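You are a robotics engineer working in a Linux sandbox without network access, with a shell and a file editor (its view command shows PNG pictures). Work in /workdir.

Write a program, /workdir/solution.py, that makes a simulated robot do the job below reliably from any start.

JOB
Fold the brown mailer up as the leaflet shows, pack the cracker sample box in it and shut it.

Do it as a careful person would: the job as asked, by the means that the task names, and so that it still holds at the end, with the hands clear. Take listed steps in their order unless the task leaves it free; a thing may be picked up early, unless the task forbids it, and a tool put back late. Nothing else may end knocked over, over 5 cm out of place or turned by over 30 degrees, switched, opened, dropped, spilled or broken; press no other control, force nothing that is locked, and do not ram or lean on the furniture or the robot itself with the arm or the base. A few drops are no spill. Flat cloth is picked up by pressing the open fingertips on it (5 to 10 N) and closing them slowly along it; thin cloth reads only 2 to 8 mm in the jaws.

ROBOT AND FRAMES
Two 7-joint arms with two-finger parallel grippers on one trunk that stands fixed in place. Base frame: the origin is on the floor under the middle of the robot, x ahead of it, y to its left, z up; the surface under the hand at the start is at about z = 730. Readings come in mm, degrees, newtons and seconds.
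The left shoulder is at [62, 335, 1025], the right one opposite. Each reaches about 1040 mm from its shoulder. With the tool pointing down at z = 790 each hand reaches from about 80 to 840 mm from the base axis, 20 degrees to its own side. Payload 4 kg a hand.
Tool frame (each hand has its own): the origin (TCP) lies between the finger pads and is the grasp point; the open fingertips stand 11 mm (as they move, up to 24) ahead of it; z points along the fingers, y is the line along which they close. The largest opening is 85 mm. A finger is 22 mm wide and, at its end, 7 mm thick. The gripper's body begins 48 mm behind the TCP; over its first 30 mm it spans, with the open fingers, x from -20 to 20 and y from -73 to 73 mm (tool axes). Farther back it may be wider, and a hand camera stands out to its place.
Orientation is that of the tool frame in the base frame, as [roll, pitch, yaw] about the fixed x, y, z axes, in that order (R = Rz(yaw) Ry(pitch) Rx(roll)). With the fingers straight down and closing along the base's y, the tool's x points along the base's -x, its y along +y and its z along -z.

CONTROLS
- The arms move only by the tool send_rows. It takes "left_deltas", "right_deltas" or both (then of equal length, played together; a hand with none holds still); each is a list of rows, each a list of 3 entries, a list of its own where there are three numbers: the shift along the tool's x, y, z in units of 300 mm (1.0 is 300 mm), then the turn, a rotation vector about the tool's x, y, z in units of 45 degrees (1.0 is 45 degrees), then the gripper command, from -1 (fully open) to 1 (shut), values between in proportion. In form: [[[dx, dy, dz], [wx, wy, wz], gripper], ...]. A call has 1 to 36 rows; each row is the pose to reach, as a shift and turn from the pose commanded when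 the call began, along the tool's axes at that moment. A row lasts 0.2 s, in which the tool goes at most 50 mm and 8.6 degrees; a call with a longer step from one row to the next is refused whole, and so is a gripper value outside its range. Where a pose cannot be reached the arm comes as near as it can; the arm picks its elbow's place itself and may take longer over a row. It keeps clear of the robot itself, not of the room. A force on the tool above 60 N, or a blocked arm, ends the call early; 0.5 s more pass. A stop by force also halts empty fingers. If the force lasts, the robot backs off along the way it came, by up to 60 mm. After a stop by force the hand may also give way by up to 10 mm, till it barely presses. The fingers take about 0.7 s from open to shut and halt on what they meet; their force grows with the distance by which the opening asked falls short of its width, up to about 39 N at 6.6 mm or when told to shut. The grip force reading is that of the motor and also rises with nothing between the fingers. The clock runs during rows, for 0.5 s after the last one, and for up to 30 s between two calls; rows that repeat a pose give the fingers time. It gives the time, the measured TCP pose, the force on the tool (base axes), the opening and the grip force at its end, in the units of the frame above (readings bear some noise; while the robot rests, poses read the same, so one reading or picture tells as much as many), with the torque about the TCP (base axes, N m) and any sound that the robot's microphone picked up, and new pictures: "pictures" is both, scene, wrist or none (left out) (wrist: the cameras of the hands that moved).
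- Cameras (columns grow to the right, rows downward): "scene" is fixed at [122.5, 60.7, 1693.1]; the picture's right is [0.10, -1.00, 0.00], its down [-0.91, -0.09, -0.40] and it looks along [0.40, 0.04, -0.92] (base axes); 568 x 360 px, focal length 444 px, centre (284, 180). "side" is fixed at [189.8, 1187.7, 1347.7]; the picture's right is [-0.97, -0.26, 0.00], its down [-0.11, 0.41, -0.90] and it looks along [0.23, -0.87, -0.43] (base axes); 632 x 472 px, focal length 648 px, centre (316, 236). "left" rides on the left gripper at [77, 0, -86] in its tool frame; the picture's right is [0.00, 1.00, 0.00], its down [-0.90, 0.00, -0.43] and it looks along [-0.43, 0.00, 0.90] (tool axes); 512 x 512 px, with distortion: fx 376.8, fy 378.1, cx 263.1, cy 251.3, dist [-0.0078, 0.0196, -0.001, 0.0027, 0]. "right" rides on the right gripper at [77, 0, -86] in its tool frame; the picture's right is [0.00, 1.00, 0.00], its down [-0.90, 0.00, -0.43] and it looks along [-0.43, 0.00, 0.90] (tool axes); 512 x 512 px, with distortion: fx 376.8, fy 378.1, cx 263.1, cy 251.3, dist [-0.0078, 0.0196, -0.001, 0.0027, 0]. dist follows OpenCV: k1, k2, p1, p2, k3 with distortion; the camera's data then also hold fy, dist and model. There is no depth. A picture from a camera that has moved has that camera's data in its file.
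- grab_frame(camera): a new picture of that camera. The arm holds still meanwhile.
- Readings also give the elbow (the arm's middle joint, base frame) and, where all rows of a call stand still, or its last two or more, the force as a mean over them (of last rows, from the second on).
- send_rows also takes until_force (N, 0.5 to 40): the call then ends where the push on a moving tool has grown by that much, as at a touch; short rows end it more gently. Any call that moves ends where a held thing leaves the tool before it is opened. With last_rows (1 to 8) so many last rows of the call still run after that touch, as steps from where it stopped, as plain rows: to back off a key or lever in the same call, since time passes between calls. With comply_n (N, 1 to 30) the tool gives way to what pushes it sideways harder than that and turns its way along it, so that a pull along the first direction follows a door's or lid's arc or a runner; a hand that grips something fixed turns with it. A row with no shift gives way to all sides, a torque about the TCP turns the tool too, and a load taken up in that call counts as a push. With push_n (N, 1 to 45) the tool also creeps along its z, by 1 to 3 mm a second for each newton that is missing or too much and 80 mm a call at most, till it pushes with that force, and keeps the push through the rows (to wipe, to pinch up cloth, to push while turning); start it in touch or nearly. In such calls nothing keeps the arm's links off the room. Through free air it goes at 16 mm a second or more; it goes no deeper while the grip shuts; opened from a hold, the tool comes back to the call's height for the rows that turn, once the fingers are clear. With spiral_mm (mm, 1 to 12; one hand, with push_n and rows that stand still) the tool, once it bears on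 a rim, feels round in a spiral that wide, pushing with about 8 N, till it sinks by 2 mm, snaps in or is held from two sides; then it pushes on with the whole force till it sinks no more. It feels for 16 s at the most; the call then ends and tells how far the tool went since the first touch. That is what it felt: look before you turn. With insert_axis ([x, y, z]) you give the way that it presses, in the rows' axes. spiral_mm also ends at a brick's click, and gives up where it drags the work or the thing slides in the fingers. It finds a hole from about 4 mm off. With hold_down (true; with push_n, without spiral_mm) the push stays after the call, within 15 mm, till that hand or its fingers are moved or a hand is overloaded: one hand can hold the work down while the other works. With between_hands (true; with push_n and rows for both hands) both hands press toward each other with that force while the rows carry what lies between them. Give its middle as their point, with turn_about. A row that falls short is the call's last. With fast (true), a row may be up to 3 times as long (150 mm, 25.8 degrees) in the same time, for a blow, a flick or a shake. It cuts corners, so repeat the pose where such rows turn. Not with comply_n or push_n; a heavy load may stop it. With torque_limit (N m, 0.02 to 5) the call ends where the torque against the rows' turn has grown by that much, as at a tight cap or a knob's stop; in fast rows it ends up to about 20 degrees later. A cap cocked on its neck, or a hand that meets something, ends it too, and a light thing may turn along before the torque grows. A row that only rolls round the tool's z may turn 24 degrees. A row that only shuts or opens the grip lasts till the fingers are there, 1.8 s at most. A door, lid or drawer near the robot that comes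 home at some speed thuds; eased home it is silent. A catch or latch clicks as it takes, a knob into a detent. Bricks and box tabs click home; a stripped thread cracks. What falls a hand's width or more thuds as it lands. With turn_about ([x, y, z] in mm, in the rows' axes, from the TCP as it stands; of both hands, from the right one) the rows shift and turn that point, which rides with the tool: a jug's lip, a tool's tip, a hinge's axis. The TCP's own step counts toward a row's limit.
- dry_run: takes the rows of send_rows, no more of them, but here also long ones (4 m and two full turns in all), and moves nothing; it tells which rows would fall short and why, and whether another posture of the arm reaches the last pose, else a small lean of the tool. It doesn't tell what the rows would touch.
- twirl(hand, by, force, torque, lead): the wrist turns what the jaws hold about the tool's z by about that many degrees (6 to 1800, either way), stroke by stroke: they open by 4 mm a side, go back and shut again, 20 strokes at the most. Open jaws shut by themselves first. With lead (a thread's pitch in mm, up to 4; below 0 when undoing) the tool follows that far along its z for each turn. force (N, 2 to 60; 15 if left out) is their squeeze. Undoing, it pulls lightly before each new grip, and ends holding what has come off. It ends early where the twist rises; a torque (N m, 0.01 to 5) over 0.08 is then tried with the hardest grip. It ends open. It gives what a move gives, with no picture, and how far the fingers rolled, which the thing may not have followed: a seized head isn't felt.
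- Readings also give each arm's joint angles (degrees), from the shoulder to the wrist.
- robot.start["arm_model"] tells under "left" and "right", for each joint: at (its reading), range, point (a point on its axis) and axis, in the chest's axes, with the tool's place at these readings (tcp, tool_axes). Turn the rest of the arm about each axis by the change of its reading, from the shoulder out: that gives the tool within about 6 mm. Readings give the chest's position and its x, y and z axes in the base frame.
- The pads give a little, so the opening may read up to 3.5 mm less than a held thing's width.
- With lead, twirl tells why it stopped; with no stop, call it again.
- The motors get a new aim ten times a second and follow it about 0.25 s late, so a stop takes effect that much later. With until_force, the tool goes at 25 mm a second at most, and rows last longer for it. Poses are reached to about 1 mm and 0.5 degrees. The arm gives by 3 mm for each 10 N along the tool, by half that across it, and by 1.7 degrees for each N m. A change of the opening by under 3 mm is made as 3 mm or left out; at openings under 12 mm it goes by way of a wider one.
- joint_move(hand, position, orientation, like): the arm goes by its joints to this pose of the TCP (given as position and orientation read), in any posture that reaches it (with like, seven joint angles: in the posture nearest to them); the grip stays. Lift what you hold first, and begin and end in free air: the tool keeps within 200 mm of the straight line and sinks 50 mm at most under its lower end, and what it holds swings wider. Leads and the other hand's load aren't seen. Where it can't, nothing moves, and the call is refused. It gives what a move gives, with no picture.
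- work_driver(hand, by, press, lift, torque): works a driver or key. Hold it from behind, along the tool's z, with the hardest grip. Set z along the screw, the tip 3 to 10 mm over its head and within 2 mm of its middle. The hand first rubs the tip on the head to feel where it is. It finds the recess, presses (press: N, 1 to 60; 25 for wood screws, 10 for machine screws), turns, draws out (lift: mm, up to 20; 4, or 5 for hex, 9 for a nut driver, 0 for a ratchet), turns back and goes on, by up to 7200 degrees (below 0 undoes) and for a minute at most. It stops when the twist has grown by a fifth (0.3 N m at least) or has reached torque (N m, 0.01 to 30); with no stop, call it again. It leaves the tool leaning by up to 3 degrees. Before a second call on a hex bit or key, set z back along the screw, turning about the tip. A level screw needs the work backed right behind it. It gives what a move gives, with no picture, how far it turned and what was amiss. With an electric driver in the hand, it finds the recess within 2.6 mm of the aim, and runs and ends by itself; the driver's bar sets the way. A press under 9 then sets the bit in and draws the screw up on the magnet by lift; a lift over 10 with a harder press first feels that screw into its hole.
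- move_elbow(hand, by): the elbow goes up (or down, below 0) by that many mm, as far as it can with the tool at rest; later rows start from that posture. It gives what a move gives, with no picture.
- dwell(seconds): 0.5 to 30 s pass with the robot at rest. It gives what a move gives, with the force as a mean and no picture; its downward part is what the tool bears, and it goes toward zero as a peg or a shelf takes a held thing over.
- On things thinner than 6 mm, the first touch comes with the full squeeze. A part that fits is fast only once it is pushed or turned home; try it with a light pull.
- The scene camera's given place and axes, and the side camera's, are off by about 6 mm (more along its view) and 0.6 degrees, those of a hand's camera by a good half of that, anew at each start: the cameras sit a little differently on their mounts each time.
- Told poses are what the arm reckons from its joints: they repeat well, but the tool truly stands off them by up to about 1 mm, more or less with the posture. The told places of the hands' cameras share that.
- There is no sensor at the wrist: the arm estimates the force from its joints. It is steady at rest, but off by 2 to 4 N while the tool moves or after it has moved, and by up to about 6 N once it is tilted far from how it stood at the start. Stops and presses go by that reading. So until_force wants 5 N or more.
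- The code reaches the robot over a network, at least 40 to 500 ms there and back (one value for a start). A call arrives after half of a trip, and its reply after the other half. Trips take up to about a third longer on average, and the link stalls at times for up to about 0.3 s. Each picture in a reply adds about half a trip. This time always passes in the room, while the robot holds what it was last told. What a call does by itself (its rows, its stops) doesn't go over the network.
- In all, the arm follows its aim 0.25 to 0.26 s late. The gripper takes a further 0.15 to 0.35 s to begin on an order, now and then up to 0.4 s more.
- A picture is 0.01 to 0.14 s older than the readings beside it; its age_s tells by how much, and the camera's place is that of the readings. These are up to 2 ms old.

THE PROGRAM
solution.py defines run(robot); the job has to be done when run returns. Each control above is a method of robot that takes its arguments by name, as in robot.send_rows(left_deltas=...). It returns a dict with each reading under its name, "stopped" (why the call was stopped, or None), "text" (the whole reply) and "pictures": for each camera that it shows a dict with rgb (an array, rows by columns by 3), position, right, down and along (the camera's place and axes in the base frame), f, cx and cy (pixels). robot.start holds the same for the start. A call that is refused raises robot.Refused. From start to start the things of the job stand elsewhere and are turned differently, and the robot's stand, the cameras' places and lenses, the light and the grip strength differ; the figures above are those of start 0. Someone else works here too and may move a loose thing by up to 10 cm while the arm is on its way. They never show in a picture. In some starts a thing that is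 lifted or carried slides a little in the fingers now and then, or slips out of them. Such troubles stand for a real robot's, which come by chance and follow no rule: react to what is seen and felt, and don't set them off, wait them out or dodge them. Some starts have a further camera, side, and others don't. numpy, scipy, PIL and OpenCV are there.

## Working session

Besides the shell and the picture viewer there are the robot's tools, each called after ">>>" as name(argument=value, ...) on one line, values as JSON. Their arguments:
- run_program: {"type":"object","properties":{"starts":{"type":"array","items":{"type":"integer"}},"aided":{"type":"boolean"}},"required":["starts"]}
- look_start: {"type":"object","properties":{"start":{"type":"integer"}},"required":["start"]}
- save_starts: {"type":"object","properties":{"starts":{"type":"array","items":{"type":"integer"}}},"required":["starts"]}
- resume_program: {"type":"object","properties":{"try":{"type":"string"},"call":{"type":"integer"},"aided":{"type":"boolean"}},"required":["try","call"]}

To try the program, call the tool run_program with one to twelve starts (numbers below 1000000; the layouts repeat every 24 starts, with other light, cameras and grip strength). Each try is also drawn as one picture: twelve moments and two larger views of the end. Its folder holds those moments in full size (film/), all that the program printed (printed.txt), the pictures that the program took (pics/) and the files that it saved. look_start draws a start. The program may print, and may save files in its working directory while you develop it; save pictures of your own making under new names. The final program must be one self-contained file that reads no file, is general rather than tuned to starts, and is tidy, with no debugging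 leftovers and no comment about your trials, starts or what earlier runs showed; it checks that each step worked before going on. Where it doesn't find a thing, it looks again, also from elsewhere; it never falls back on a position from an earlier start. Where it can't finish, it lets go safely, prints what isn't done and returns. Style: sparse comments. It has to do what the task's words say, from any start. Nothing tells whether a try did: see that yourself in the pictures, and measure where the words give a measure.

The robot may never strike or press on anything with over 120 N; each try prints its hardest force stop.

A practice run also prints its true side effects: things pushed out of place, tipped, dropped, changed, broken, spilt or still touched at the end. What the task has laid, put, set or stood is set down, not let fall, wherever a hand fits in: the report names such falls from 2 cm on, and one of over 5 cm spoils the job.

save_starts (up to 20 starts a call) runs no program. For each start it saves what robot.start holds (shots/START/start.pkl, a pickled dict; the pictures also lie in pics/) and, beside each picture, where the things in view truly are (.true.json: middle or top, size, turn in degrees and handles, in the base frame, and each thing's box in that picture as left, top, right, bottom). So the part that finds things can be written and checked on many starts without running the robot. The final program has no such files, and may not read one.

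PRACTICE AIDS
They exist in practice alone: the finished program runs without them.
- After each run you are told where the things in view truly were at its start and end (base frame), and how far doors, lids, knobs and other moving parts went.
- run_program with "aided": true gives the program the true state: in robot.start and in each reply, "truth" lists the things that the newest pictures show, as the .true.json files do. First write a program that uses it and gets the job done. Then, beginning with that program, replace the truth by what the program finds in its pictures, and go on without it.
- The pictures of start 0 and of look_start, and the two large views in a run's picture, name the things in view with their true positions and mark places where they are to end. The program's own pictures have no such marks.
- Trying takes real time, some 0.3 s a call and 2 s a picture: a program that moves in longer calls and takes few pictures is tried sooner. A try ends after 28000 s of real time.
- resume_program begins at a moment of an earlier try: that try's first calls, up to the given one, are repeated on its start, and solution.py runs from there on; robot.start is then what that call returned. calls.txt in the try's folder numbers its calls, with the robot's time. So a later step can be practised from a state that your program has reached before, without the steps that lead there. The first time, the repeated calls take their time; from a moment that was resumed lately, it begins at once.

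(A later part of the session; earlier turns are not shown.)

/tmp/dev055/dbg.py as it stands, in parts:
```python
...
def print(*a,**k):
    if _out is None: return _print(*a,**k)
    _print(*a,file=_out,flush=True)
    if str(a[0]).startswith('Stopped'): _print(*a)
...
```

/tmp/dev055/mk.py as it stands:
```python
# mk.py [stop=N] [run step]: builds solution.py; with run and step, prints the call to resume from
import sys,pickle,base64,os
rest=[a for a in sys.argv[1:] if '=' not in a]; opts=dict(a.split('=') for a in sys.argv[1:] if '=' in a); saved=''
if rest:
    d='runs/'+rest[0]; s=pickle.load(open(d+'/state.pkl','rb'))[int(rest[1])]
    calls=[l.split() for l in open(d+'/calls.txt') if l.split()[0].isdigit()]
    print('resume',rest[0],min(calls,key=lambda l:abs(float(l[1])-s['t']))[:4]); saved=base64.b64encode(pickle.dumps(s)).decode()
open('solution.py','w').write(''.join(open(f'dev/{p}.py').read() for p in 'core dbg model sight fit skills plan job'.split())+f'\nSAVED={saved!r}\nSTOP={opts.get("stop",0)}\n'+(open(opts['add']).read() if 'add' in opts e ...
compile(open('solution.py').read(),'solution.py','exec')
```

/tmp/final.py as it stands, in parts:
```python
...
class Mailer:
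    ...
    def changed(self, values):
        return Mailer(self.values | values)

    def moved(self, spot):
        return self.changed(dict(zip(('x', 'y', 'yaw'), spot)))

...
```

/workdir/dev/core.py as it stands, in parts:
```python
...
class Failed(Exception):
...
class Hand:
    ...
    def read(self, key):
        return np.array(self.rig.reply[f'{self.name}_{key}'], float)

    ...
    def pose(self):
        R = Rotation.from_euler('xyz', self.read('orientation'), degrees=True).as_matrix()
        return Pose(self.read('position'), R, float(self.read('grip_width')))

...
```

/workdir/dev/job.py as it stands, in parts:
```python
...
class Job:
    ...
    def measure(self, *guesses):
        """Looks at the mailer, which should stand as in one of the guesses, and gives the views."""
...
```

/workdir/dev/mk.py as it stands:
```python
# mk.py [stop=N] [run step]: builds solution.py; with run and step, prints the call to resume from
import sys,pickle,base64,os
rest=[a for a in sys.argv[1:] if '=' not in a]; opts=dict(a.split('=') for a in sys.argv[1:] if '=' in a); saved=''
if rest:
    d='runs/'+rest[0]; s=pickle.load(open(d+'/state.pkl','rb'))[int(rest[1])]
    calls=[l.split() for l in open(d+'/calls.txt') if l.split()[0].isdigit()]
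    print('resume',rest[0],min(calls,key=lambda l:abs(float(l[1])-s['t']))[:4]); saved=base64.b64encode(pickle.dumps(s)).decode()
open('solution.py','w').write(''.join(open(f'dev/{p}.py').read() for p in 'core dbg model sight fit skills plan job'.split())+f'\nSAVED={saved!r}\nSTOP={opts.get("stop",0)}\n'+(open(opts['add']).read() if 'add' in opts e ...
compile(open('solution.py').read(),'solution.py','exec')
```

```bash
cd /workdir && cat dev/model.py dev/plan.py
```

```text
def card_panels():
    """name: (parent, point on the crease, bearing away from the crease, outline), all on the flat blank."""
    def box(x0, x1, y0, y1):
        return [(x0, y0), (x1, y0), (x1, y1), (x0, y1)]

    tuck = [(82, 234.1), (82, 264), (76, 276), (62, 281.5)]
    panels = {'floor': (None, (0, 0), 0, box(-98.3, 98.3, -61.4, 61.4)),
              'front': ('floor', (0, -61.4), -90, box(-95, 95, -114.5, -61.4)),
              'back': ('floor', (0, 61.4), 90, box(-95, 95, 61.4, 114.1)),
              'lid': ('back', (0, 114.1), 90, box(-87, 87, 114.1, 234.1)),
              'tuck': ('lid', (0, 234.1), 90, tuck + [(-x, y) for x, y in tuck[::-1]])}
    ear = [(95, 63.5), (152.5, 63.5), (152.5, 97), (128, 110), (95, 113)]
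    for s, side in SIDES.items():
        half = {'front ear': ('front', 95, [(x, -y) for x, y in ear]),
                'back ear': ('back', 95, ear),
                'wing': ('lid', 87, [(87, 116), (101, 123.5), (113, 135.5), (123, 151.5), (131, 168), (131, 213), (87, 228)]),
                'outer': ('floor', 98.3, box(98.3, 151.3, -61.4, 61.4)),
                'top': (f'{side} outer', 151.3, box(151.3, 158.2, -58.5, 58.5)),
                'inner': (f'{side} top', 158.2, [(158.2, -58.5), (209.5, -56), (209.5, 56), (158.2, 58.5)]),
                'front tab': (f'{side} inner', 209.5, box(209.5, 211.6, -43, -22)),
                'back tab': (f'{side} inner', 209.5, box(209.5, 211.6, 22, 43))}
        for name, (parent, crease, outline) in half.items():
            panels[f'{side} {name}'] = (parent, (s * crease, 0), 90 - 90 * s, [(s * x, y) for x, y in outline])
    return {name: (parent, np.array([*at, CARD / 2]), heading(away - 90), np.c_[outline, np.full(len(outline), CARD / 2)])
            for name, (parent, at, away, outline) in panels.items()}


def card_edges():
    """Rows of panel number, point and direction along all panel edges."""
    rows = []
    for i, (_, _, _, outline) in enumerate(PANELS.values()):
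        for a, b in zip(outline, np.roll(outline, -1, 0)):
            n = int(np.linalg.norm(b - a) / 6)
            rows += [[i, *(a + (b - a) * (k + 0.5) / n), *unit(b - a)] for k in range(n)]
    return np.array(rows)


CARD = 2.6
SIDES = {1: 'right', -1: 'left'}
PANELS = card_panels()
BROAD = 'front', 'back', 'lid', 'tuck', 'left wing', 'right wing'
EDGES = card_edges()
CORNERS = np.array([[i, x, y, z] for i, panel in enumerate(PANELS.values()) for x, y, _ in panel[3] for z in (0, CARD)])


class Mailer:
    """The jointed card: x, y and yaw of its floor, and the angle of each crease."""

    def __init__(self, values):
        self.values = dict.fromkeys(PANELS, 0.0) | values
        self.frame = Frame(self['x'], self['y'], self['yaw'])
        placed = {None: (self.frame.R, self.frame.o)}
        for name, (parent, at, axis, _) in PANELS.items():
            R, t = placed[parent]
            turned = R @ spin(axis, self[name]) if self[name] else R
            placed[name] = turned, t + (R - turned) @ at
        self.R, self.t = (np.array([placed[name][k] for name in PANELS]) for k in (0, 1))

    def __getitem__(self, name):
        return self.values[name]

    def changed(self, values):
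        return Mailer(self.values | values)

    def moved(self, spot):
        return self.changed(dict(zip(('x', 'y', 'yaw'), spot)))

    def holds(self, point):
        return np.all(np.abs(self.frame.local(point))[:2] < [90, 58])

    def place(self, panel, points):
        return np.einsum('...ij,...j->...i', self.R[panel], points) + self.t[panel]

    def corners(self, name):
        return self.place(list(PANELS).index(name), PANELS[name][3])

    def rim(self, rows=slice(None), face=0.0):
        return self.place(EDGES[rows, 0].astype(int), EDGES[rows, 1:4] + np.multiply.outer(face, CARD / 2 * UP))

    def silhouette(self, view):
        mask = np.zeros(view.warmth.shape, np.uint8)
        corners = self.place(CORNERS[:, 0].astype(int), CORNERS[:, 1:])
        pixels = np.round(view.project(corners) * 16).astype(np.int32)
        for i in range(len(PANELS)):
            cv2.fillConvexPoly(mask, cv2.convexHull(pixels[CORNERS[:, 0] == i]), 1, shift=4)
        return mask


# Balls that cover a hand: x, y, distance behind the TCP, radius.
HAND_BALLS = np.array([[0, 0, -10, 22], [0, 25, 20, 28], [0, -25, 20, 28], [0, 46, 68, 32], [0, -46, 68, 32], [72, 0, 105, 34],
                       [-20, 0, 110, 40], [35, 0, 150, 56], [0, 0, 225, 60], [0, 0, 309, 75]], float)
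CRACKERS_MIDDLE = np.array([-15.0, 0.0, 0.0])
Plan = namedtuple('Plan', 'strain spot moves hands route')


def strain(value, fine, limit):
    """0 where the value is fine, 1 at its limit, and steeply more beyond."""
    return np.maximum((value - fine) / (limit - fine), 0) ** 3


def turned(spots, vectors):
    c, s = cos(spots[..., 2:]), sin(spots[..., 2:])
    x, y, z = np.asarray(vectors).T
    return np.stack([c * x - s * y, s * x + c * y, z + 0 * c], -1)


def placed(spots, points):
    """Points of the mailer's frame as they stand at each spot (x, y, yaw)."""
    return turned(spots, points) + (spots * [1, 1, 0] + TABLE * UP)[..., None, :]


def between(a, b, count):
    change = b - a
    change[..., 2] = wrap(change[..., 2])
    return a[..., None, :] + np.linspace(0, 1, count)[:, None] * change[..., None, :]


def travel(a, b):
    return np.hypot(np.linalg.norm((b - a)[..., :2], axis=-1), 2 * wrap((b - a)[..., 2]))


def glide(stops):
    """Spots along these stops, set close at both ends so that the standing panels aren't jolted."""
    stops = np.array(stops)
    stops[:, 2] = np.unwrap(stops[:, 2], period=360)
    gone = np.r_[0, travel(stops[:-1], stops[1:]).cumsum()]
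    eased = gone[-1] * sin(np.linspace(0, 90, int(gone[-1] / 8) + 6)) ** 2
    return np.column_stack([np.interp(eased, gone, values) for values in stops.T])


def hand_balls(poses):
    return np.array([pose.p + (HAND_BALLS[:, :3] * [1, 1, -1]) @ pose.R.T for pose in poses])


class Room:
    """What is known of the table and the things on it, and where on it each fold can be made."""

    def __init__(self, hands, edges, leaflet, crackers):
        self.hands, self.edges, self.leaflet, self.crackers = hands, edges, leaflet, crackers

    def with_crackers(self, crackers):
        return Room(self.hands, self.edges, self.leaflet, crackers)

    def inland(self, points):
        return (self.edges[:, 3] - points @ self.edges[:, :3].T).min(-1, initial=1000)

    def off_leaflet(self, points):
        """The distance from the leaflet's stand and from the back of the table behind it."""
        x, y, z = np.moveaxis(self.leaflet.local(points), -1, 0)
        stand = np.maximum.reduce([np.abs(x) - 210, z - 265, 0.47 * z - 0.88 * (y + 96)])
        return np.minimum(stand, 125 - y - 0.15 * np.abs(x))

    def on_table(self, points):
        return (self.inland(points) > 0) & (self.off_leaflet(points) > 0)

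    def off_crackers(self, points):
        return (np.abs(self.crackers.local(points) - CRACKERS_MIDDLE) - [55, 27, 28]).max(-1)

    def clearance(self, points):
        return np.minimum(self.off_leaflet(points), self.off_crackers(points) if self.crackers else np.inf)

    def passes(self, path):
        room = (self.off_leaflet(hand_balls(path)) - HAND_BALLS[:, 3]).min(1)
        return room.min() >= min(15, room[0], room[-1]) - 2

    def crowding(self, mailer, spots):
        """The strain of having the mailer at these spots."""
        rim = placed(spots, mailer.frame.local(mailer.rim(slice(None, None, 7))))
        return (strain(self.clearance(rim).min(-1), 35, 8) + strain(self.inland(placed(spots, PANELS['floor'][3])).min(-1), 25, -10)
                + strain(self.inland(rim).min(-1), 0, -160) + strain(rim[..., 0].min(-1) - TRUNK_FRONT, 35, 8))

    def hemming(self, mailer, spots):
        """The strain of picking the cracker box up beside the mailer at these spots."""
        rim = placed(spots, mailer.frame.local(mailer.rim(slice(None, None, 5))))
        x, y, z = np.moveaxis(np.abs(self.crackers.local(rim)), -1, 0)
        return strain(np.where(z > 70, np.hypot(x, y) - 100, np.maximum(x, y) - 55).min(-1), 25, 0)

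    def reaching(self, hand, spots, poses):
        """The strain of going through these poses of the mailer's frame, for each run of spots."""
        def runs(values):
            return values.reshape(len(spots), -1, 3)

        p, R = np.array([pose.p for pose in poses]), np.array([pose.R for pose in poses])
        wrist, forearm, bend, roll = hand.posture(runs(placed(spots, p)), runs(turned(spots, R[..., 0])), runs(turned(spots, R[..., 2])))
        reach = np.linalg.norm(wrist - hand.shoulder, axis=-1)
        total = (strain(reach.max(1), 630, 725) + strain(reach.min(1), 350, 250) + strain(bend.max(1), 92, 120)
                 + strain(np.abs(roll).max(1), 115, 180) + strain(wrist[..., 0].min(1), 260, 130)
                 + strain(np.linalg.norm((wrist - FOREARM * forearm)[..., :2], axis=-1).min(1), 300, 235))
        pressed = [pose.p for pose in poses if pose.force is not None and pose.force[2] < -35]
        if pressed:
            total += strain(np.linalg.norm(runs(placed(spots, pressed)) - hand.shoulder, axis=-1).max(1), 730, 880)
        soles = [pose.p + s * (pose.gap / 2 + 7) * pose.R[:, 1] for pose in poses for s in (1, -1)
                 if pose.p[2] < 24 and pose.force is not None and pose.force[2] < -3]
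        if soles:
            total += strain(self.inland(runs(placed(spots, soles))).min(1), 25, -3)
        near = total < 3
        room = self.clearance(placed(spots[near], np.vstack(hand_balls(poses)))) - np.tile(HAND_BALLS[:, 3], len(poses))
        total[near] += strain(room.min((1, 2)), 40, 5)
        return total, np.concatenate([wrist, wrist - 160 * forearm], 1)

    def posing(self, hand, poses):
        """The strain of going through these poses of the base frame."""
        return self.with_crackers(None).reaching(hand, np.zeros((1, 1, 3)), [raised(pose, -TABLE) for pose in poses])[0][0]

    def hovering(self, hand, pose):
        """The strain of waiting at this pose: well off the leaflet and the wall, and with the elbow not right above the shoulder."""
        balls = hand_balls([pose])[0]
        return (self.posing(hand, [pose]) + strain((self.off_leaflet(balls) - HAND_BALLS[:, 3]).min(), 160, 40)
                + strain(np.linalg.norm(balls[-1] - hand.shoulder - UPPER_ARM * UP), 400, 270))

    def lookout(self, hand, target):
        poses = [viewpoint(hand, target, *turn) for turn in ((0, 0), (-20, 0), (20, 0), (-20, -15), (10, 35), (40, 25), (-20, 70))]
        return poses[np.argmin([self.hovering(hand, pose) + 0.03 * k for k, pose in enumerate(poses)])]

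    def refuge(self, hand, points):
        """A pose in which this hand leaves the other room to work at these points."""
        limit = max(hand.side * point[1] for point in points)
        poses = [tip([x, hand.side * (limit + aside), TABLE + 300], attitude(hand.side * 90, 5), 85)
                 for x in (260, 320, 390, 460) for aside in (340, 290, 240, 190)]
        return min(poses, key=lambda pose: self.hovering(hand, pose) + strain(hand.side * pose.p[1] - limit, 330, 170))

    def effort(self, spots, moves, hands):
        total, arms = 0, []
        for role, hand in enumerate(hands):
            poses = []
            for pose in (pose for move in moves if move.role == role for pose in move.poses):
                holding = pose.force is not None and pose.force[2] < -7 and pose.p[2] < 35
                if not poses or holding or np.linalg.norm(pose.p - poses[-1].p) + 200 * np.linalg.norm(pose.R - poses[-1].R) > 35:
                    poses.append(pose)
            if poses:
                cost, arm = self.reaching(hand, spots[:, None], poses)
                total, arms = total + cost, arms + [arm]
        if len(arms) == 2:
            near = total < 3
            a, b = (arm[near] for arm in arms)
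            total[near] += strain(np.linalg.norm(a[:, :, None] - b[:, None], axis=-1).min((1, 2)), 200, 130)
            total[near] += strain(hands[0].side * (a[..., 1].mean(1) - b[..., 1].mean(1)), 280, 80)
        return total

    def options(self, spots, variants, workers):
        """For each spot the least strain of any variant with any worker, and which that is."""
        ways = [(moves, (hand, *(other for other in self.hands if other is not hand))) for moves in variants for hand in workers]
        costs = np.array([self.effort(spots, *way) + 0.004 * k for k, way in enumerate(ways)])
        return costs.min(0), [ways[k] for k in costs.argmin(0)]

    def lattice(self, cell, yaws):
        spots = np.array(list(product(range(250, 800, cell), range(-450, 500, cell), yaws)), float)
        centres = spots * [1, 1, 0] + TABLE * UP
        return spots[(self.inland(centres) > 60) & (self.clearance(centres) > 80)]

    def route(self, mailer, goal):
        """The strain and the legs (hand, grip, spots) of sliding the mailer to goal."""
        here = mailer.frame.spot
        vias = np.vstack([between(here, goal, 5)[1:4], self.lattice(50, range(-180, 180, 20))])
        detour = (travel(here, vias) + travel(vias, goal) - travel(here, goal)) / 1000
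        vias, detour = vias[np.argsort(detour)[:500]], np.sort(detour)[:500]
        legs = between(here, vias, 7), between(vias, goal, 7)
        whole = np.concatenate(legs, 1)
        base = detour + np.maximum(self.crowding(mailer, whole).max(1) - self.crowding(mailer, here), 0)
        grips = list(product(self.hands, handles(mailer)))
        both, first, second = (np.array([self.reaching(hand, run, [grip])[0] for hand, grip in grips]) for run in (whole, *legs))
        single, double = base + both.min(0), base + np.maximum(first.min(0), second.min(0)) + 0.3
        if single.min() <= double.min():
            k = single.argmin()
            return single[k], [(*grips[both[:, k].argmin()], [vias[k], goal])]
        k = double.argmin()
        return double[k], [(*grips[first[:, k].argmin()], [vias[k]]), (*grips[second[:, k].argmin()], [goal])]

    def plan(self, mailer, variants, later, packing, shunned=(), bother=0.15):
        """Where and how to make a fold: as the mailer lies if that goes well, else at a spot that also suits the later ones."""
        def shunning(spots):
            hemming = self.hemming(mailer, spots) if packing and not mailer.holds(self.crackers.o) else 0
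            return hemming + sum(strain(travel(spots, spot), 160, 10) for spot in shunned)

        here, workers = mailer.frame.spot, self.pickers() if packing else self.hands
        (cost,), (way,) = self.options(here[None], variants, workers)
        best = Plan(cost + shunning(here), here, *way, [])
        if best.strain < bother + 0.2:
            return best
        spots = self.lattice(30, range(-180, 180, 10))
        crowding = self.crowding(mailer, spots) + shunning(spots)
        spots, crowding = spots[crowding < 1], crowding[crowding < 1]
        costs, ways = self.options(spots, variants, workers)
        short = np.argsort(costs + crowding + travel(here, spots) / 4000)[:400]
        rank, worst = (costs + crowding + travel(here, spots) / 4000)[short], 0
        for others in later:
            worst = np.maximum(worst, self.options(spots[short], others, self.hands)[0])
            rank += np.minimum(worst, 0.4) / 4
        for k in short[np.argsort(rank)[[k for k in (0, 3, 8, 20, 50) if k < len(short)]]]:
            cost, route = self.route(mailer, spots[k])
            best = min(best, Plan(costs[k] + crowding[k] + cost ** 2 + bother, spots[k], *ways[k], route), key=lambda plan: plan.strain)
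            if cost < 0.4:
                break
        return best

    def picking(self, hand, spots):
        """The strain of holding the cracker box along each run of spots."""
        free = self.with_crackers(None)
        return np.min([free.reaching(hand, spots, [Pose(GRASP_HEIGHT * UP, attitude(camera), 85)])[0] for camera in (0, 180)], 0)

    def pickers(self):
        costs = [self.picking(hand, self.crackers.spot[None, None])[0] for hand in self.hands]
        return [hand for hand, cost in zip(self.hands, costs) if cost < min(costs) + 0.3]

    def asides(self, mailer):
        """Scattered places on the fringe of the work for the cracker box, each with its strain and the hand to take it there."""
        here, rim, chosen = self.crackers.spot, mailer.rim(), []
        spots = self.with_crackers(None).lattice(20, self.leaflet.yaw + np.array([0, 90]))
        spots = spots[self.inland(placed(spots, list(product((-65, 65), (-27, 27), [0])))).min(1) > 25]
        for spot in sorted(spots, key=lambda spot: -np.hypot(spot[0] - 560, spot[1])):
            if any(np.linalg.norm((spot - other)[:2]) < 120 for other in chosen):
                continue
            spot[2] = here[2] + wrap(2 * (spot[2] - here[2])) / 2
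            run = between(here, spot, 10)
            cost, hand = min(((self.picking(hand, run[None])[0], hand) for hand in self.hands), key=lambda option: option[0])
            lid = min(self.with_crackers(Frame(*stop)).off_crackers(rim[rim[:, 2] > TABLE + 60]).min(initial=99) for stop in run[1:])
            if cost < 0.5 and lid > 60 and self.with_crackers(Frame(*spot)).off_crackers(rim).min() > 35:
                chosen.append(spot)
                yield cost / 2 + travel(here, spot) / 2500, Frame(*spot), hand

    def carrying(self, mailer, goal, hand):
        """The moves that take the cracker box to goal; into the mailer they go round its lid."""
        x, y, _ = mailer.frame.local(self.crackers.o)
        packing, inside, options = goal is mailer.frame, mailer.holds(self.crackers.o), []
        vias = [[np.copysign(max(abs(x), 230), x), depth, 0] for depth in (y, 0)] if packing and y > 0 and not inside else []
        stops = np.array([self.crackers.o, *map(mailer.frame.point, vias), goal.o])
        shares = np.r_[0, np.linalg.norm(np.diff(stops, axis=0), axis=1).cumsum()]
        rim = mailer.rim()
        crossed = rim[np.linalg.norm((rim[:, None] - np.linspace(stops[0], stops[-1]))[..., :2], axis=-1).min(1) < 90]
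        floor, height = CARD * packing, min(crossed[:, 2].max(initial=TABLE) - TABLE + 12, 66)
        for camera, turn in product((0, 180), wrap(goal.yaw - self.crackers.yaw + np.array([0, 180]))):
            run = [Pose(stop + GRASP_HEIGHT * UP, attitude(self.crackers.yaw + camera + turn * share), GRASP_GAP)
                   for stop, share in zip(stops, shares / shares[-1])]
            cost = self.posing(hand, hand.line(run, start=run[0])) + abs(turn) / 1000
            options.append((cost, [*pick_up(run[0], 68 if inside else 85),
                                   work(*[raised(pose, floor + height) for pose in run[:-1]], expect='crackers'),
                                   *set_down(raised(run[-1], floor), height)]))
        return [move._replace(poses=[*map(hand.stretched, move.poses)]) for move in min(options, key=lambda option: option[0])[1]]
```

```bash
cd /workdir && head -5 runs/068_start1839/calls.txt | cut -c1-250; awk '$2>270 && $2<830' runs/068_start1839/calls.txt | grep -v dry_run | cut -c1-200 | head -40; ls runs/068_start1839/film runs/068_start1839/pics | head -80 | tr '\n' ' '
```

```text
1 1.6 s dry_run
2 1.6 s dry_run
3 6.2 s send_rows
4 7.5 s send_rows
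5 8.3 s send_rows
162 270.3 s send_rows
163 272.2 s send_rows
164 278.9 s send_rows
165 280.5 s send_rows
166 281.5 s send_rows
167 283.6 s send_rows
170 286.3 s send_rows
171 287.1 s send_rows
174 291.2 s send_rows
175 292.0 s send_rows
176 292.9 s send_rows
177 296.0 s send_rows
178 297.5 s send_rows
179 298.3 s send_rows
180 300.5 s send_rows
181 302.0 s send_rows
182 308.0 s send_rows
183 309.6 s send_rows
184 311.5 s send_rows
185 317.5 s send_rows
186 319.8 s send_rows
187 320.8 s send_rows
188 322.3 s send_rows
191 325.6 s send_rows
192 327.1 s send_rows
195 330.5 s send_rows
196 331.3 s send_rows
197 332.2 s send_rows
198 335.3 s send_rows
199 336.9 s send_rows
200 337.7 s send_rows
201 341.8 s send_rows
202 342.9 s send_rows
203 344.2 s send_rows
204 347.0 s send_rows
205 348.6 s send_rows
206 351.1 s send_rows
207 352.2 s send_rows
208 353.8 s send_rows
209 358.2 s send_rows
runs/068_start1839/film: 00_0s.png 01_106s.png 02_279s.png 03_418s.png 04_606s.png 05_811s.png 06_1135s.png 07_1343s.png 08_1527s.png 09_1736s.png 10_1843s.png 11_2037s.png  runs/068_start1839/pics: 000_left.json 000_left.png 000_right.json 000_right.png 000_scene.json 000_scene.png 000_side.json 000_side.png 006_left.json 006_left.png 006_right.json 006_right.png 006_scene.json 006_scene.png 011_left.json 011_left.png 011_right.json 011_right.png 011_scene.json 011_scene.png 015_left.json 015_left.png 015_right.json 015_right.png 015_scene.json 015_scene.png 023_left.json 023_left.png 023_right.json 023_right.png 023_scene.json 023_scene.png 028_left.json 028_left.png 028_right.json 028_right.png 028_scene.json 028_scene.png 037_left.json 037_left.png 037_right.json 037_right.png 037_scene.json 037_scene.png 043_left.json 043_left.png 043_right.json 043_right.png 043_scene.json 043_scene.png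 048_left.json 048_left.png 048_right.json 048_right.png 048_scene.json 048_scene.png 056_left.json 056_left.png 056_right.json 056_right.png 056_scene.json 056_scene.png 060_left.json 060_left.png 060_right.json 
```

```bash
cd /workdir && cat dev/mont.py dev/sum.sh dev/st.sh; ls runs/068_start1839/pics/*_scene.png | sed 's/.*\///; s/_scene.png//' | tr '\n' ' '; cat runs/068_start1839/pics/060_left.json; echo; awk '{k=$4; if(k!=p){if(n>12)print s"-"l, st, p, n; s=$1; st=$2; n=0} p=k; n++; l=$1}' runs/068_start1839/calls.txt | head -60
```

```text
import sys,cv2,numpy as np,glob
out=sys.argv[1]; cols=int(sys.argv[2]); sc=float(sys.argv[3]); fs=sys.argv[4:]
ims=[]
for f in fs:
    im=cv2.imread(f); im=cv2.resize(im,None,fx=sc,fy=sc,interpolation=cv2.INTER_CUBIC if sc>1 else cv2.INTER_AREA)
    cv2.putText(im,f.split('/')[-1][:-4],(3,15),0,0.5,(0,255,255),1); ims.append(im)
H=max(i.shape[0] for i in ims); W=max(i.shape[1] for i in ims)
rows=(len(ims)+cols-1)//cols
M=np.zeros((rows*H,cols*W,3),np.uint8)
for k,im in enumerate(ims): M[k//cols*H:k//cols*H+im.shape[0],k%cols*W:k%cols*W+im.shape[1]]=im
cv2.imwrite(out,M)
#!/bin/bash
# one line per fold attempt
for d in runs/$1_start*; do echo "== $d $(stat -c %y $d/look01.pkl | cut -c12-16)-$(stat -c %y $d/log.txt | cut -c12-16)"; python3 - $d <<'P'
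import sys,re
out=[];lo=1;err=0
for l in open(sys.argv[1]+'/log.txt'):
    if l.startswith('CHECKPOINT'): out.append('|'+l.split()[1])
    elif l.startswith('PLAN'): w=l.split(); s=float(w[w.index('strain')+1]); out.append(('>' if w[-1]!='0' else w[-2][0])+(f'{s:.1f}' if s>.5 else ''))
    elif l.startswith(('ABORT','OUT','ASIDE','DIST','Stopped','CPU','The ')): out.append(l.strip()[:60])
    elif l.startswith('MEASURE'):
        m=re.search(r'\] ([\d.]+)(?: err (\S+) (\S+) (\S+))?',l); lo=min(lo,float(m[1])); err=max(err,*(abs(float(x)) for x in m.groups()[1:])) if m[2] else err
print(' '.join(out),'minshare',lo,'maxerr',err)
P
done
#!/bin/bash
awk "/CHECKPOINT $2 /{p=1} /CHECKPOINT $(($2+1)) /{p=0} p" runs/$1/log.txt | grep -v 'left the tool' | cut -c1-${3:-150}
000 006 011 015 023 028 037 043 048 056 060 065 087 091 095 1057 1061 1065 108 113 117 125 129 133 1402 1406 1410 152 157 161 171 1747 1751 1755 175 179 193 197 201 2092 215 219 223 264 270 274 282 286 290 321 325 329 678 682 686 {"position": [648.8, 180.9, 834.8], "right": [0.9626, -0.2708, 0.0], "down": [-0.0913, -0.3245, 0.9415], "along": [-0.2549, -0.9063, -0.337], "f": 376.8, "cx": 263.1, "cy": 251.3, "fy": 378.1, "dist": [-0.0078, 0.0196, -0.001, 0.0027, 0], "model": "radial", "age_s": 0.04}
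50-69 76.4 send_rows 20
76-88 116.9 send_rows 13
111-128 167.5 send_rows 18
153-167 251.5 send_rows 15
174-188 291.2 send_rows 15
195-234 330.5 send_rows 40
259-288 441.8 send_rows 30
296-637 510.8 send_rows 342
645-1010 816.9 send_rows 366
1018-1351 1141.3 send_rows 334
1359-1693 1442.1 send_rows 335
1701-2036 1741.9 send_rows 336
```

```bash
cd /workdir && python3 dev/mk.py stop=7 && P=runs/068_start1839/pics && python3 dev/mont.py /tmp/m.png 4 0.62 $P/{282,286,290,321,325,329,678,682}_scene.png $P/{321,325,329,678}_left.png $P/{321,325,329,678}_right.png
```

```text
(no output)
```

View /tmp/m.png

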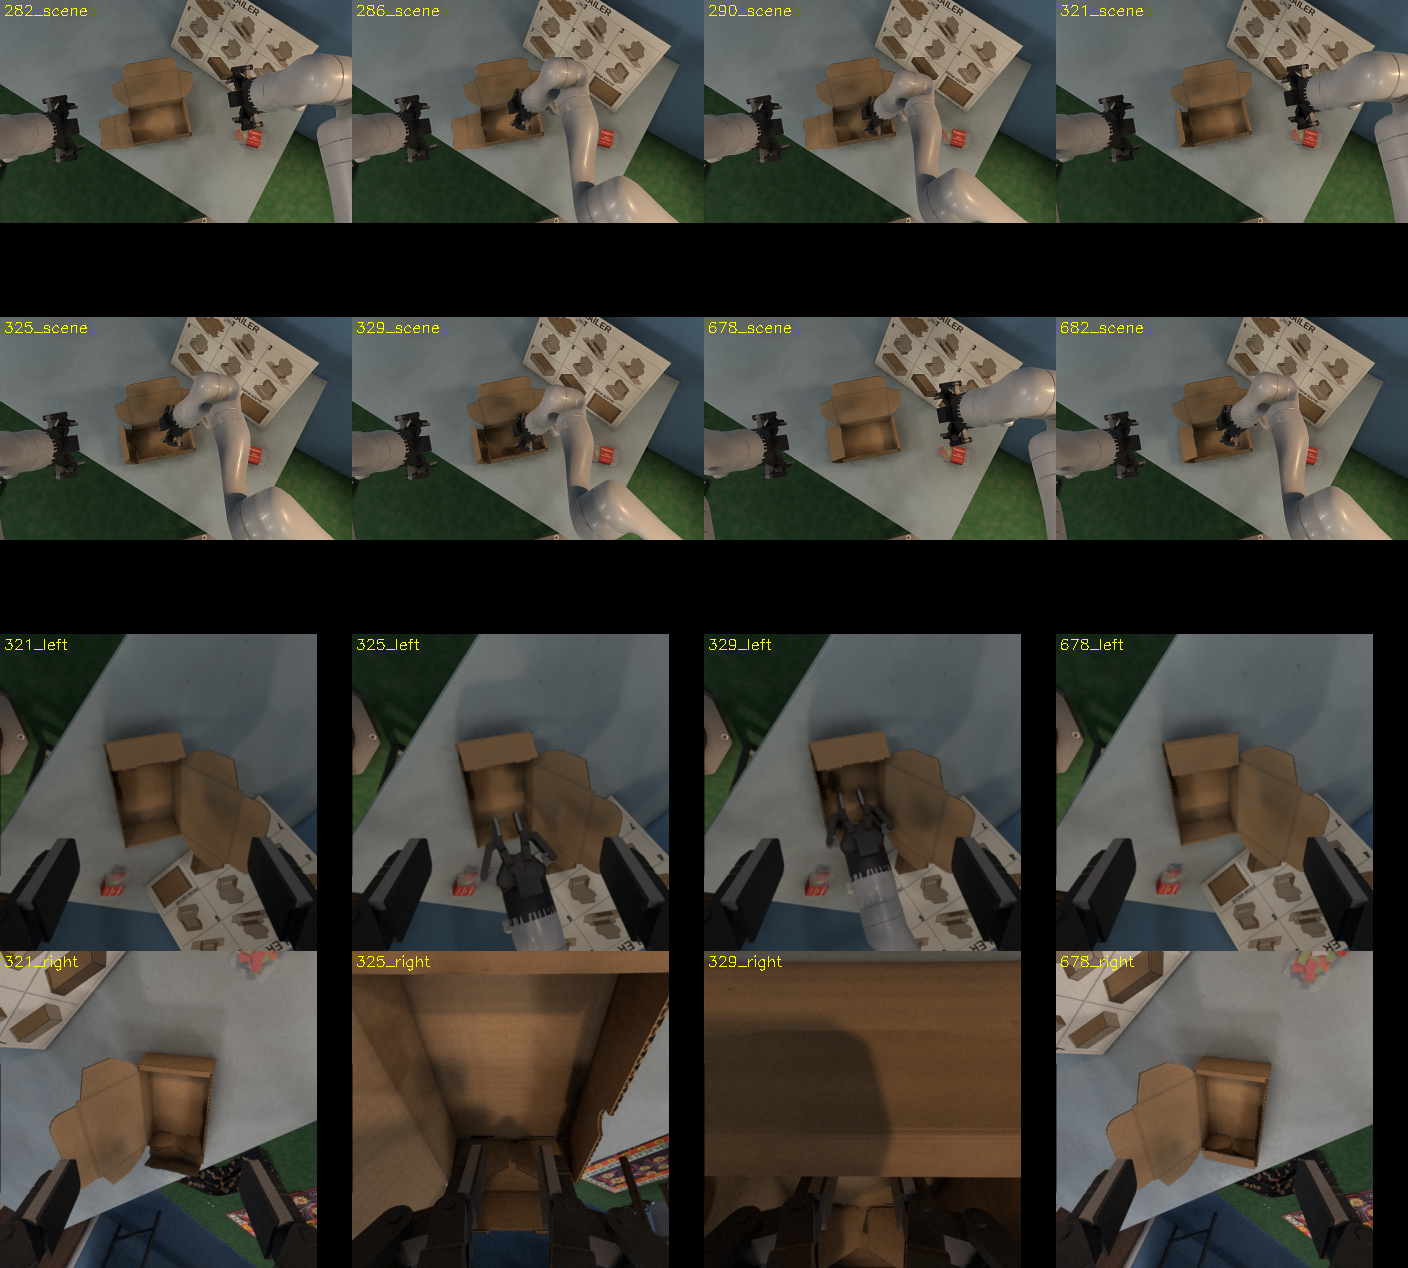

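>>> run_program(starts=[1839], aided=true)

```text
start 1839: the program ran to its end; ended at 517 s after 294 calls; force stops 0; side effects: none; picture: runs/069_start1839/film.png
truly, at the start (base frame, mm): brown mailer middle [547.0, 81.0, 731.0], turned -85.0 degrees; cracker sample box middle [507.0, -204.0, 744.0], turned -116.0 degrees; brown mailer inside top [551.0, 82.0, 733.0], turned -85.0 degrees; brown mailer left wall top middle [532.0, 235.0, 731.0], turned to 0.0 degrees (shut 90.0, open 0.0); brown mailer left inner wall middle [529.0, 265.0, 731.0], turned to 0.0 degrees (shut 90.0, open 0.0); brown mailer left outer wall middle [535.0, 206.0, 731.0], turned to 0.0 degrees (shut 90.0, open 0.0); brown mailer left front ear middle [449.0, 195.0, 731.0], turned to -0.0 degrees (shut 90.0, open 0.0); brown mailer left back ear middle [622.0, 211.0, 731.0], turned to 0.0 degrees (shut 90.0, open 0.0); brown mailer front wall middle [460.0, 73.0, 731.0], turned to 0.0 degrees (shut 90.0, open 0.0); brown mailer back wall middle [635.0, 90.0, 731.0], turned to -0.0 degrees (shut 90.0, open 0.0); brown mailer left lid wing middle [712.0, 204.0, 731.0], turned to 0.0 degrees (shut 90.0, open 0.0); brown mailer right inner wall middle [565.0, -102.0, 731.0], turned to 0.0 degrees (shut 90.0, open 0.0); brown mailer right wall top middle [562.0, -73.0, 731.0], turned to 0.0 degrees (shut 90.0, open 0.0); brown mailer lid middle [721.0, 98.0, 731.0], turned to -0.0 degrees (shut 90.0, open 0.0); brown mailer right front ear middle [472.0, -48.0, 731.0], turned to -0.0 degrees (shut 90.0, open 0.0); brown mailer right outer wall middle [559.0, -43.0, 731.0], turned to 0.0 degrees (shut 90.0, open 0.0)
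truly, at the end (base frame, mm): brown mailer middle [610.0, 84.0, 731.0], turned -91.0 degrees; cracker sample box middle [507.0, -204.0, 744.0], turned -116.0 degrees; brown mailer inside top [614.0, 84.0, 733.0], turned -91.0 degrees; brown mailer right lid wing middle [702.0, -24.0, 838.0], turned to 0.0 degrees (shut 90.0, open 0.0); brown mailer left lid wing middle [705.0, 189.0, 838.0], turned to 0.0 degrees (shut 90.0, open 0.0); brown mailer right wall top middle [608.0, -11.0, 785.0], turned to 77.6 degrees (shut 90.0, open 0.0); brown mailer left wall top middle [611.0, 179.0, 785.0], turned to 79.2 degrees (shut 90.0, open 0.0); brown mailer tuck flap middle [745.0, 82.0, 907.0], turned to -0.9 degrees (shut 90.0, open 0.0); brown mailer right front ear middle [574.0, -11.0, 757.0], turned to 89.5 degrees (shut 90.0, open 0.0); brown mailer right outer wall middle [608.0, -15.0, 758.0], turned to 89.6 degrees (shut 90.0, open 0.0); brown mailer right inner wall middle [608.0, -8.0, 760.0], turned to 101.4 degrees (shut 90.0, open 0.0); brown mailer left front ear middle [577.0, 179.0, 757.0], turned to 89.5 degrees (shut 90.0, open 0.0); brown mailer left outer wall middle [611.0, 182.0, 758.0], turned to 89.6 degrees (shut 90.0, open 0.0); brown mailer left inner wall middle [611.0, 175.0, 760.0], turned to 99.9 degrees (shut 90.0, open 0.0); brown mailer lid middle [703.0, 82.0, 836.0], turned to -30.0 degrees (shut 90.0, open 0.0); brown mailer right back ear middle [643.0, -12.0, 757.0], turned to 89.5 degrees (shut 90.0, open 0.0)
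truly, parts that move: brown mailer left wall top turns from 90 (shut) to 0 (open) degrees: 0 at the start, 0 to 80.5 on the way, 79.2 at the end; brown mailer left inner wall turns from 90 (shut) to 0 (open) degrees: 0 at the start, 0 to 139.4 on the way, 99.9 at the end; brown mailer left outer wall turns from 90 (shut) to 0 (open) degrees: 0 at the start, 0 to 90.7 on the way, 89.6 at the end; brown mailer left front ear turns from 90 (shut) to 0 (open) degrees: -0 at the start, -72.6 to 152.3 on the way, 89.5 at the end; brown mailer left back ear turns from 90 (shut) to 0 (open) degrees: 0 at the start, -41.7 to 143.2 on the way, 89.5 at the end; brown mailer front wall turns from 90 (shut) to 0 (open) degrees: 0 at the start, 0 to 159.1 on the way, 90.1 at the end; brown mailer back wall turns from 90 (shut) to 0 (open) degrees: -0 at the start, -0 to 150.3 on the way, 89.1 at the end; brown mailer left lid wing turns from 90 (shut) to 0 (open) degrees: 0 at the start, 0 to 0 on the way, 0 at the end
Stopped: dev stop. Not done: pack the cracker box, bend the right wing in, bend the left wing in, bend the tuck flap in, shut the lid.
```

```bash
cd /workdir && awk '$1>=232 && $1<=345{printf "%s:%s%s ", $1,$2,($4=="dry_run"?"d":"")} ' runs/068_start1839/calls.txt; echo; awk '$1>=620 && $1<=660{printf "%s:%s%s ", $1,$2,($4=="dry_run"?"d":"")} ' runs/068_start1839/calls.txt; echo; grep -v 'send_rows$\|dry_run$' runs/068_start1839/calls.txt | head; cat dev/inj3.py; dev/st.sh 069_start1839 6
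```

```text
232:398.9 233:400.0 234:401.8 235:401.9d 236:402.0d 237:405.9 238:406.7 239:408.4d 240:410.4 241:410.4d 242:415.0 243:416.9 244:417.7 245:419.1 246:421.9 247:423.3 248:424.1 249:428.1 250:429.9 251:431.0 252:431.1d 253:431.2d 254:436.5 255:437.7 256:438.4 257:439.4d 258:439.5d 259:441.8 260:442.6 261:443.5 262:446.8 263:448.6 264:449.3 265:453.4 266:454.2 267:455.7 268:460.1 269:462.2 270:464.9 271:465.9 272:466.9 273:468.0 274:470.5 275:471.3 276:472.4 277:474.0 278:475.3 279:476.5 280:477.6 281:478.8 282:480.6 283:483.3 284:484.8 285:485.9 286:487.3 287:488.4 288:489.8 289:489.9d 290:489.9d 291:494.6 292:506.6 293:507.4 294:508.4d 295:508.5d 296:510.8 297:511.6 298:512.9 299:515.9 300:517.7 301:518.4 302:523.0 303:526.7 304:527.7 305:528.6 306:529.8 307:531.1 308:532.3 309:533.9 310:535.4 311:536.5 312:537.3 313:538.0 314:539.5 315:540.2 316:541.0 317:542.2 318:543.0 319:543.8 320:544.5 321:545.3 322:546.5 323:547.3 324:548.0 325:548.8 326:549.5 327:550.3 328:552.1 329:552.8 330:553.6 331:554.3 332:555.1 333:555.8 334:556.6 335:557.4 336:558.1 337:558.9 338:560.1 339:560.9 340:561.6 341:562.4 342:563.3 343:564.1 344:564.9 345:565.6 
620:781.6 621:782.3 622:783.1 623:783.9 624:784.6 625:785.4 626:786.1 627:786.9 628:787.7 629:788.4 630:789.2 631:790.0 632:790.7 633:791.5 634:792.6 635:794.0 636:795.2 637:796.5 638:796.6d 639:796.7d 640:801.6 641:810.2 642:811.0 643:814.3d 644:814.4d 645:816.9 646:817.6 647:818.9 648:822.0 649:824.5 650:826.0 651:830.8 652:833.6 653:835.1 654:836.5 655:837.7 656:839.0 657:840.3 658:841.9 659:844.1 660:845.5 
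9 12.5 s joint_move
292 506.6 s joint_move
641 810.2 s joint_move
1014 1134.8 s joint_move
1355 1435.6 s joint_move
1697 1735.7 s joint_move
2040 2035.0 s joint_move
# scratch: left wall, first try: old unstaged opening with a late gripper, cut short (to practise the recovery)
_fold_side=fold_side; _survey=Job.survey; INJ={'k':0}
def survey(self):
    _survey(self); K={(634,-165):1,(543,148):2,(601,-102):3,(370,137):4}
    INJ['k']=next((v for k,v in K.items() if np.linalg.norm(self.mailer.frame.o[:2]-k)<7),0); print('The injection:',INJ['k'])
Job.survey=survey
def fold_side(mailer,effort,s):
    def near(x,z,gap): return tip([s*x,25,z],spin([0,s,0],40)@attitude(90,0,-90),gap,(-11,-s*gap/2))
    for moves in _fold_side(mailer,effort,s):
        moves=list(moves)
        if effort==1 and s==-1 and INJ['k']:
            i=next(k for k,m in enumerate(moves) if m.role==WORK and m.poses[0].gap==17)
            if INJ['k']==4: moves[i:i+4]=[work(near(129,51,0),near(112,65,44),*moves[i+3].poses,step=10)]
            else:
                x,z=[(141,56),(125,52),(110,44)][INJ['k']-1]
                moves[i:-1]=[work(near(x,z,0),step=10,wait=1),work(near(190,45,0),near(190,100,0),step=20)]
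        yield moves
CHECKPOINT 6 406.9 [array([-18,  17, -10,  88, -12,  61, -74]), array([ 67,  34,  71,  81, -46,  72, -83])]
PLAN roll the left wall over and lock it try 0 strain 0.15 [610.  90. -90.] left 1
CHECK 418s [608.6 151.  -89.6] 0.64 err -1.0 0.0 0.5 
  419s l 0 -61 79 d0 g32.1/0 F -1 1 0 |  | 1 2 1 
  422s l 0 -61 22 d0 g32.1/0 F -1 2 0 |  | 1 2 1 
  423s l 0 -61 17 d1 g2.8/25 F 0 3 2 |  | 1 1 0 
CHECK 424s [607.5 150.4 -90. ] 0.60 err -1.4 0.1 0.1 
  428s l 63 -59 17 d1 g2.8/24 F -3 1 -2 |  | 64 3 -0 
  430s l 63 -59 18 d1 g32.1/0 F -2 1 -2 |  | 64 3 -0 
  431s l 62 -59 80 d1 g32.1/0 F 0 1 -1 |  | 64 3 -0 
MEASURE 439s [609.   90.1 -90.4] 0.88 err 1.1 1.0 0.4 li=-0
  crackers [ 496.5 -212.8 -119. ] 0.39 err [-2.5 -5.6 -3. ] 0
PLAN roll the left wall over and lock it try 0 strain 0.00 [609.   90.1 -90.4] left 0
CHECK 443s [609.1  90.2 -90.4] 0.75 err 1.2 1.0 0.4 
  444s r 2 -1 80 d2 g30.4/0 F 0 0 0 |  | 1 1 0 
  447s r 2 -1 18 d2 g30.4/0 F 0 1 0 |  | 1 1 0 
  449s r 2 -2 6 d27 g29.5/4 F -1 0 29 |  | 1 1 0 
CHECK 451s [609.1  89.9 -90.4] 0.73 err 0.9 0.7 0.4 
  456s l -199 0 43 d1 g45.2/0 F 0 0 -2 |  | 1 1 0 
  457s l -195 -1 2 d3 g45.6/2 F -4 1 4 |  | 1 1 0 
  462s l -148 -1 51 d8 g46.3/4 F -7 3 7 | lt=9 li=61 | 5 1 1 
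  464s l -225 36 17 d1 g0.0/16 F -1 0 0 | lt=2 li=28 | 5 1 1 
  466s l -131 36 75 d1 g0.0/17 F -4 3 0 | lo=31 lt=14 li=65 | 6 1 0 
  467s l -131 36 68 d1 g16.8/0 F -2 3 2 | li=72 | 6 1 0 
  468s l -130 36 60 d1 g34.0/0 F -3 1 2 | lo=34 li=80 | 6 1 0 
  470s l -130 35 51 d1 g50.8/0 F -2 1 2 | lo=30 li=93 | 6 1 0 
  471s l -117 38 59 d14 g46.3/6 F -16 -4 10 | lbe=83 lo=40 li=89 | 7 2 -1 
  475s l -85 35 48 d1 g44.4/1 F -1 1 2 | lfe=89 lbe=89 lo=87 lt=10 li=87 | 8 2 -1 
  476s l -84 34 49 d1 g44.4/1 F 0 2 2 | lo=90 li=94 | 8 2 -1 
  477s l -83 33 46 d0 g40.5/0 F 0 2 4 | lt=12 li=110 | 8 2 -1 
  478s l -83 32 44 d1 g33.6/1 F -1 2 3 | lo=87 li=126 | 8 2 -1 
  480s l -84 31 36 d4 g24.8/3 F 5 3 2 | lo=90 li=139 | 8 2 -1 
  482s l -86 32 31 d7 g16.0/4 F 6 1 5 | lt=39 li=130 | 7 2 -1 
  484s l -87 32 29 d8 g10.8/8 F 7 1 3 | lt=51 li=125 | 7 2 -1 
  487s l -88 32 28 d15 g9.2/15 F -2 -2 21 | lt=60 li=119 | 7 2 -1 
  488s l -88 32 24 d18 g9.2/15 F -1 1 25 |  | 7 2 -1 
  490s l -88 32 23 d21 g9.2/14 F -1 2 30 |  | 7 2 -1 
  492s l -88 32 22 d24 g9.7/16 F 0 2 33 | lt=69 li=111 | 7 2 -1 
   >> heard: click, click
  493s l -88 32 20 d26 g9.7/16 F 0 3 35 | lt=80 li=100 | 7 2 -1 
  495s l -88 32 20 d2 g9.7/4 F 1 5 -2 |  | 7 2 -1 
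  496s l -88 31 21 d2 g30.4/0 F -1 1 2 |  | 7 2 -1 
  498s l -88 32 88 d1 g30.4/0 F -2 2 -1 |  | 7 2 -1 
  501s r 2 0 79 d1 g29.5/0 F 0 1 0 |  | 6 1 -1 
UNWIND left [ -41   24  -57   89 -166  -59   75]
    to [ 32  18  48  91 -32  66 -64]
MEASURE 516s [608.7  85.  -91.2] 0.87 err 0.9 1.4 0.2 lo=90 li=100(94)
  crackers [ 498.  -213.3 -119. ] 0.40 err [-2.7 -4.  -3. ] 0
```

```bash
cd /workdir && cat > dev/res.py <<'E'
# scratch: resume a try that saved no state; hands free, mailer re-measured
def restore(rig): pass
_resumed=resumed
def resumed(job):
    _resumed(job)
    for h in job.hands: h.aim=h.pose._replace(gap=85)
    print('JOINTS',[h.read('joint angles').astype(int) for h in job.hands])
    m=job.mailer.moved([610,70,-91]); job.measure(m,m.changed(job.steps[0].rest)); return True
_fold=Job.fold; NF=[0]
def fold(self,step,plan):
    NF[0]+=1
    if NF[0]>MAXF: raise Failed('dev max')
    return _fold(self,step,plan)
Job.fold=fold
MAXF=1
E
python3 dev/mk.py 069_start1839 6 stop=7 add=dev/res.py
```

```text
resume 069_start1839 ['234', '406.9', 's', 'send_rows']
```

>>> resume_program(try="068_start1839", call=293, aided=true)

```text
start 1839: the program ran to its end; ended at 813 s after 356 calls; force stops 1, the hardest at 60 N; side effects: none; picture: runs/070_start1839/film.png
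truly, at the start (base frame, mm): brown mailer middle [547.0, 81.0, 731.0], turned -85.0 degrees; cracker sample box middle [507.0, -204.0, 744.0], turned -116.0 degrees; brown mailer inside top [551.0, 82.0, 733.0], turned -85.0 degrees; brown mailer left wall top middle [532.0, 235.0, 731.0], turned to 0.0 degrees (shut 90.0, open 0.0); brown mailer left inner wall middle [529.0, 265.0, 731.0], turned to 0.0 degrees (shut 90.0, open 0.0); brown mailer left outer wall middle [535.0, 206.0, 731.0], turned to 0.0 degrees (shut 90.0, open 0.0); brown mailer left front ear middle [449.0, 195.0, 731.0], turned to -0.0 degrees (shut 90.0, open 0.0); brown mailer left back ear middle [622.0, 211.0, 731.0], turned to 0.0 degrees (shut 90.0, open 0.0); brown mailer front wall middle [460.0, 73.0, 731.0], turned to 0.0 degrees (shut 90.0, open 0.0); brown mailer back wall middle [635.0, 90.0, 731.0], turned to -0.0 degrees (shut 90.0, open 0.0); brown mailer left lid wing middle [712.0, 204.0, 731.0], turned to 0.0 degrees (shut 90.0, open 0.0); brown mailer right inner wall middle [565.0, -102.0, 731.0], turned to 0.0 degrees (shut 90.0, open 0.0); brown mailer right wall top middle [562.0, -73.0, 731.0], turned to 0.0 degrees (shut 90.0, open 0.0); brown mailer lid middle [721.0, 98.0, 731.0], turned to -0.0 degrees (shut 90.0, open 0.0); brown mailer right front ear middle [472.0, -48.0, 731.0], turned to -0.0 degrees (shut 90.0, open 0.0); brown mailer right outer wall middle [559.0, -43.0, 731.0], turned to 0.0 degrees (shut 90.0, open 0.0)
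truly, at the end (base frame, mm): brown mailer middle [612.0, 73.0, 731.0], turned -88.0 degrees; cracker sample box middle [507.0, -204.0, 744.0], turned -116.0 degrees; brown mailer inside top [616.0, 73.0, 733.0], turned -88.0 degrees; brown mailer left lid wing middle [698.0, 182.0, 839.0], turned to 0.0 degrees (shut 90.0, open 0.0); brown mailer right lid wing middle [704.0, -31.0, 839.0], turned to 0.0 degrees (shut 90.0, open 0.0); brown mailer left inner wall middle [609.0, 181.0, 789.0], turned to 83.5 degrees (shut 90.0, open 0.0); brown mailer left wall top middle [608.0, 205.0, 777.0], turned to 24.6 degrees (shut 90.0, open 0.0); brown mailer right wall top middle [615.0, -22.0, 785.0], turned to 78.9 degrees (shut 90.0, open 0.0); brown mailer tuck flap middle [740.0, 77.0, 910.0], turned to -0.9 degrees (shut 90.0, open 0.0); brown mailer right front ear middle [580.0, -23.0, 757.0], turned to 89.5 degrees (shut 90.0, open 0.0); brown mailer right outer wall middle [615.0, -25.0, 758.0], turned to 89.6 degrees (shut 90.0, open 0.0); brown mailer right inner wall middle [614.0, -18.0, 760.0], turned to 100.2 degrees (shut 90.0, open 0.0); brown mailer left front ear middle [575.0, 168.0, 757.0], turned to 87.0 degrees (shut 90.0, open 0.0); brown mailer left outer wall middle [609.0, 188.0, 753.0], turned to 52.0 degrees (shut 90.0, open 0.0); brown mailer lid middle [700.0, 76.0, 837.0], turned to -29.1 degrees (shut 90.0, open 0.0); brown mailer right back ear middle [648.0, -21.0, 756.0], turned to 89.6 degrees (shut 90.0, open 0.0)
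truly, parts that move: brown mailer left wall top turns from 90 (shut) to 0 (open) degrees: 0 at the start, 0 to 45.1 on the way, 24.6 at the end; brown mailer left inner wall turns from 90 (shut) to 0 (open) degrees: 0 at the start, 0 to 141.2 on the way, 83.5 at the end; brown mailer left outer wall turns from 90 (shut) to 0 (open) degrees: 0 at the start, 0 to 90.6 on the way, 52 at the end; brown mailer left front ear turns from 90 (shut) to 0 (open) degrees: -0 at the start, -72.1 to 150.5 on the way, 87 at the end; brown mailer left back ear turns from 90 (shut) to 0 (open) degrees: 0 at the start, -43.5 to 143.7 on the way, 87.9 at the end; brown mailer front wall turns from 90 (shut) to 0 (open) degrees: 0 at the start, 0 to 159 on the way, 89.9 at the end; brown mailer back wall turns from 90 (shut) to 0 (open) degrees: -0 at the start, -0 to 150.7 on the way, 91.1 at the end; brown mailer left lid wing turns from 90 (shut) to 0 (open) degrees: 0 at the start, 0 to 0 on the way, 0 at the end
Stopped: dev max. Not done: roll the left wall over and lock it, pack the cracker box, bend the right wing in, bend the left wing in, bend the tuck flap in, shut the lid.
```

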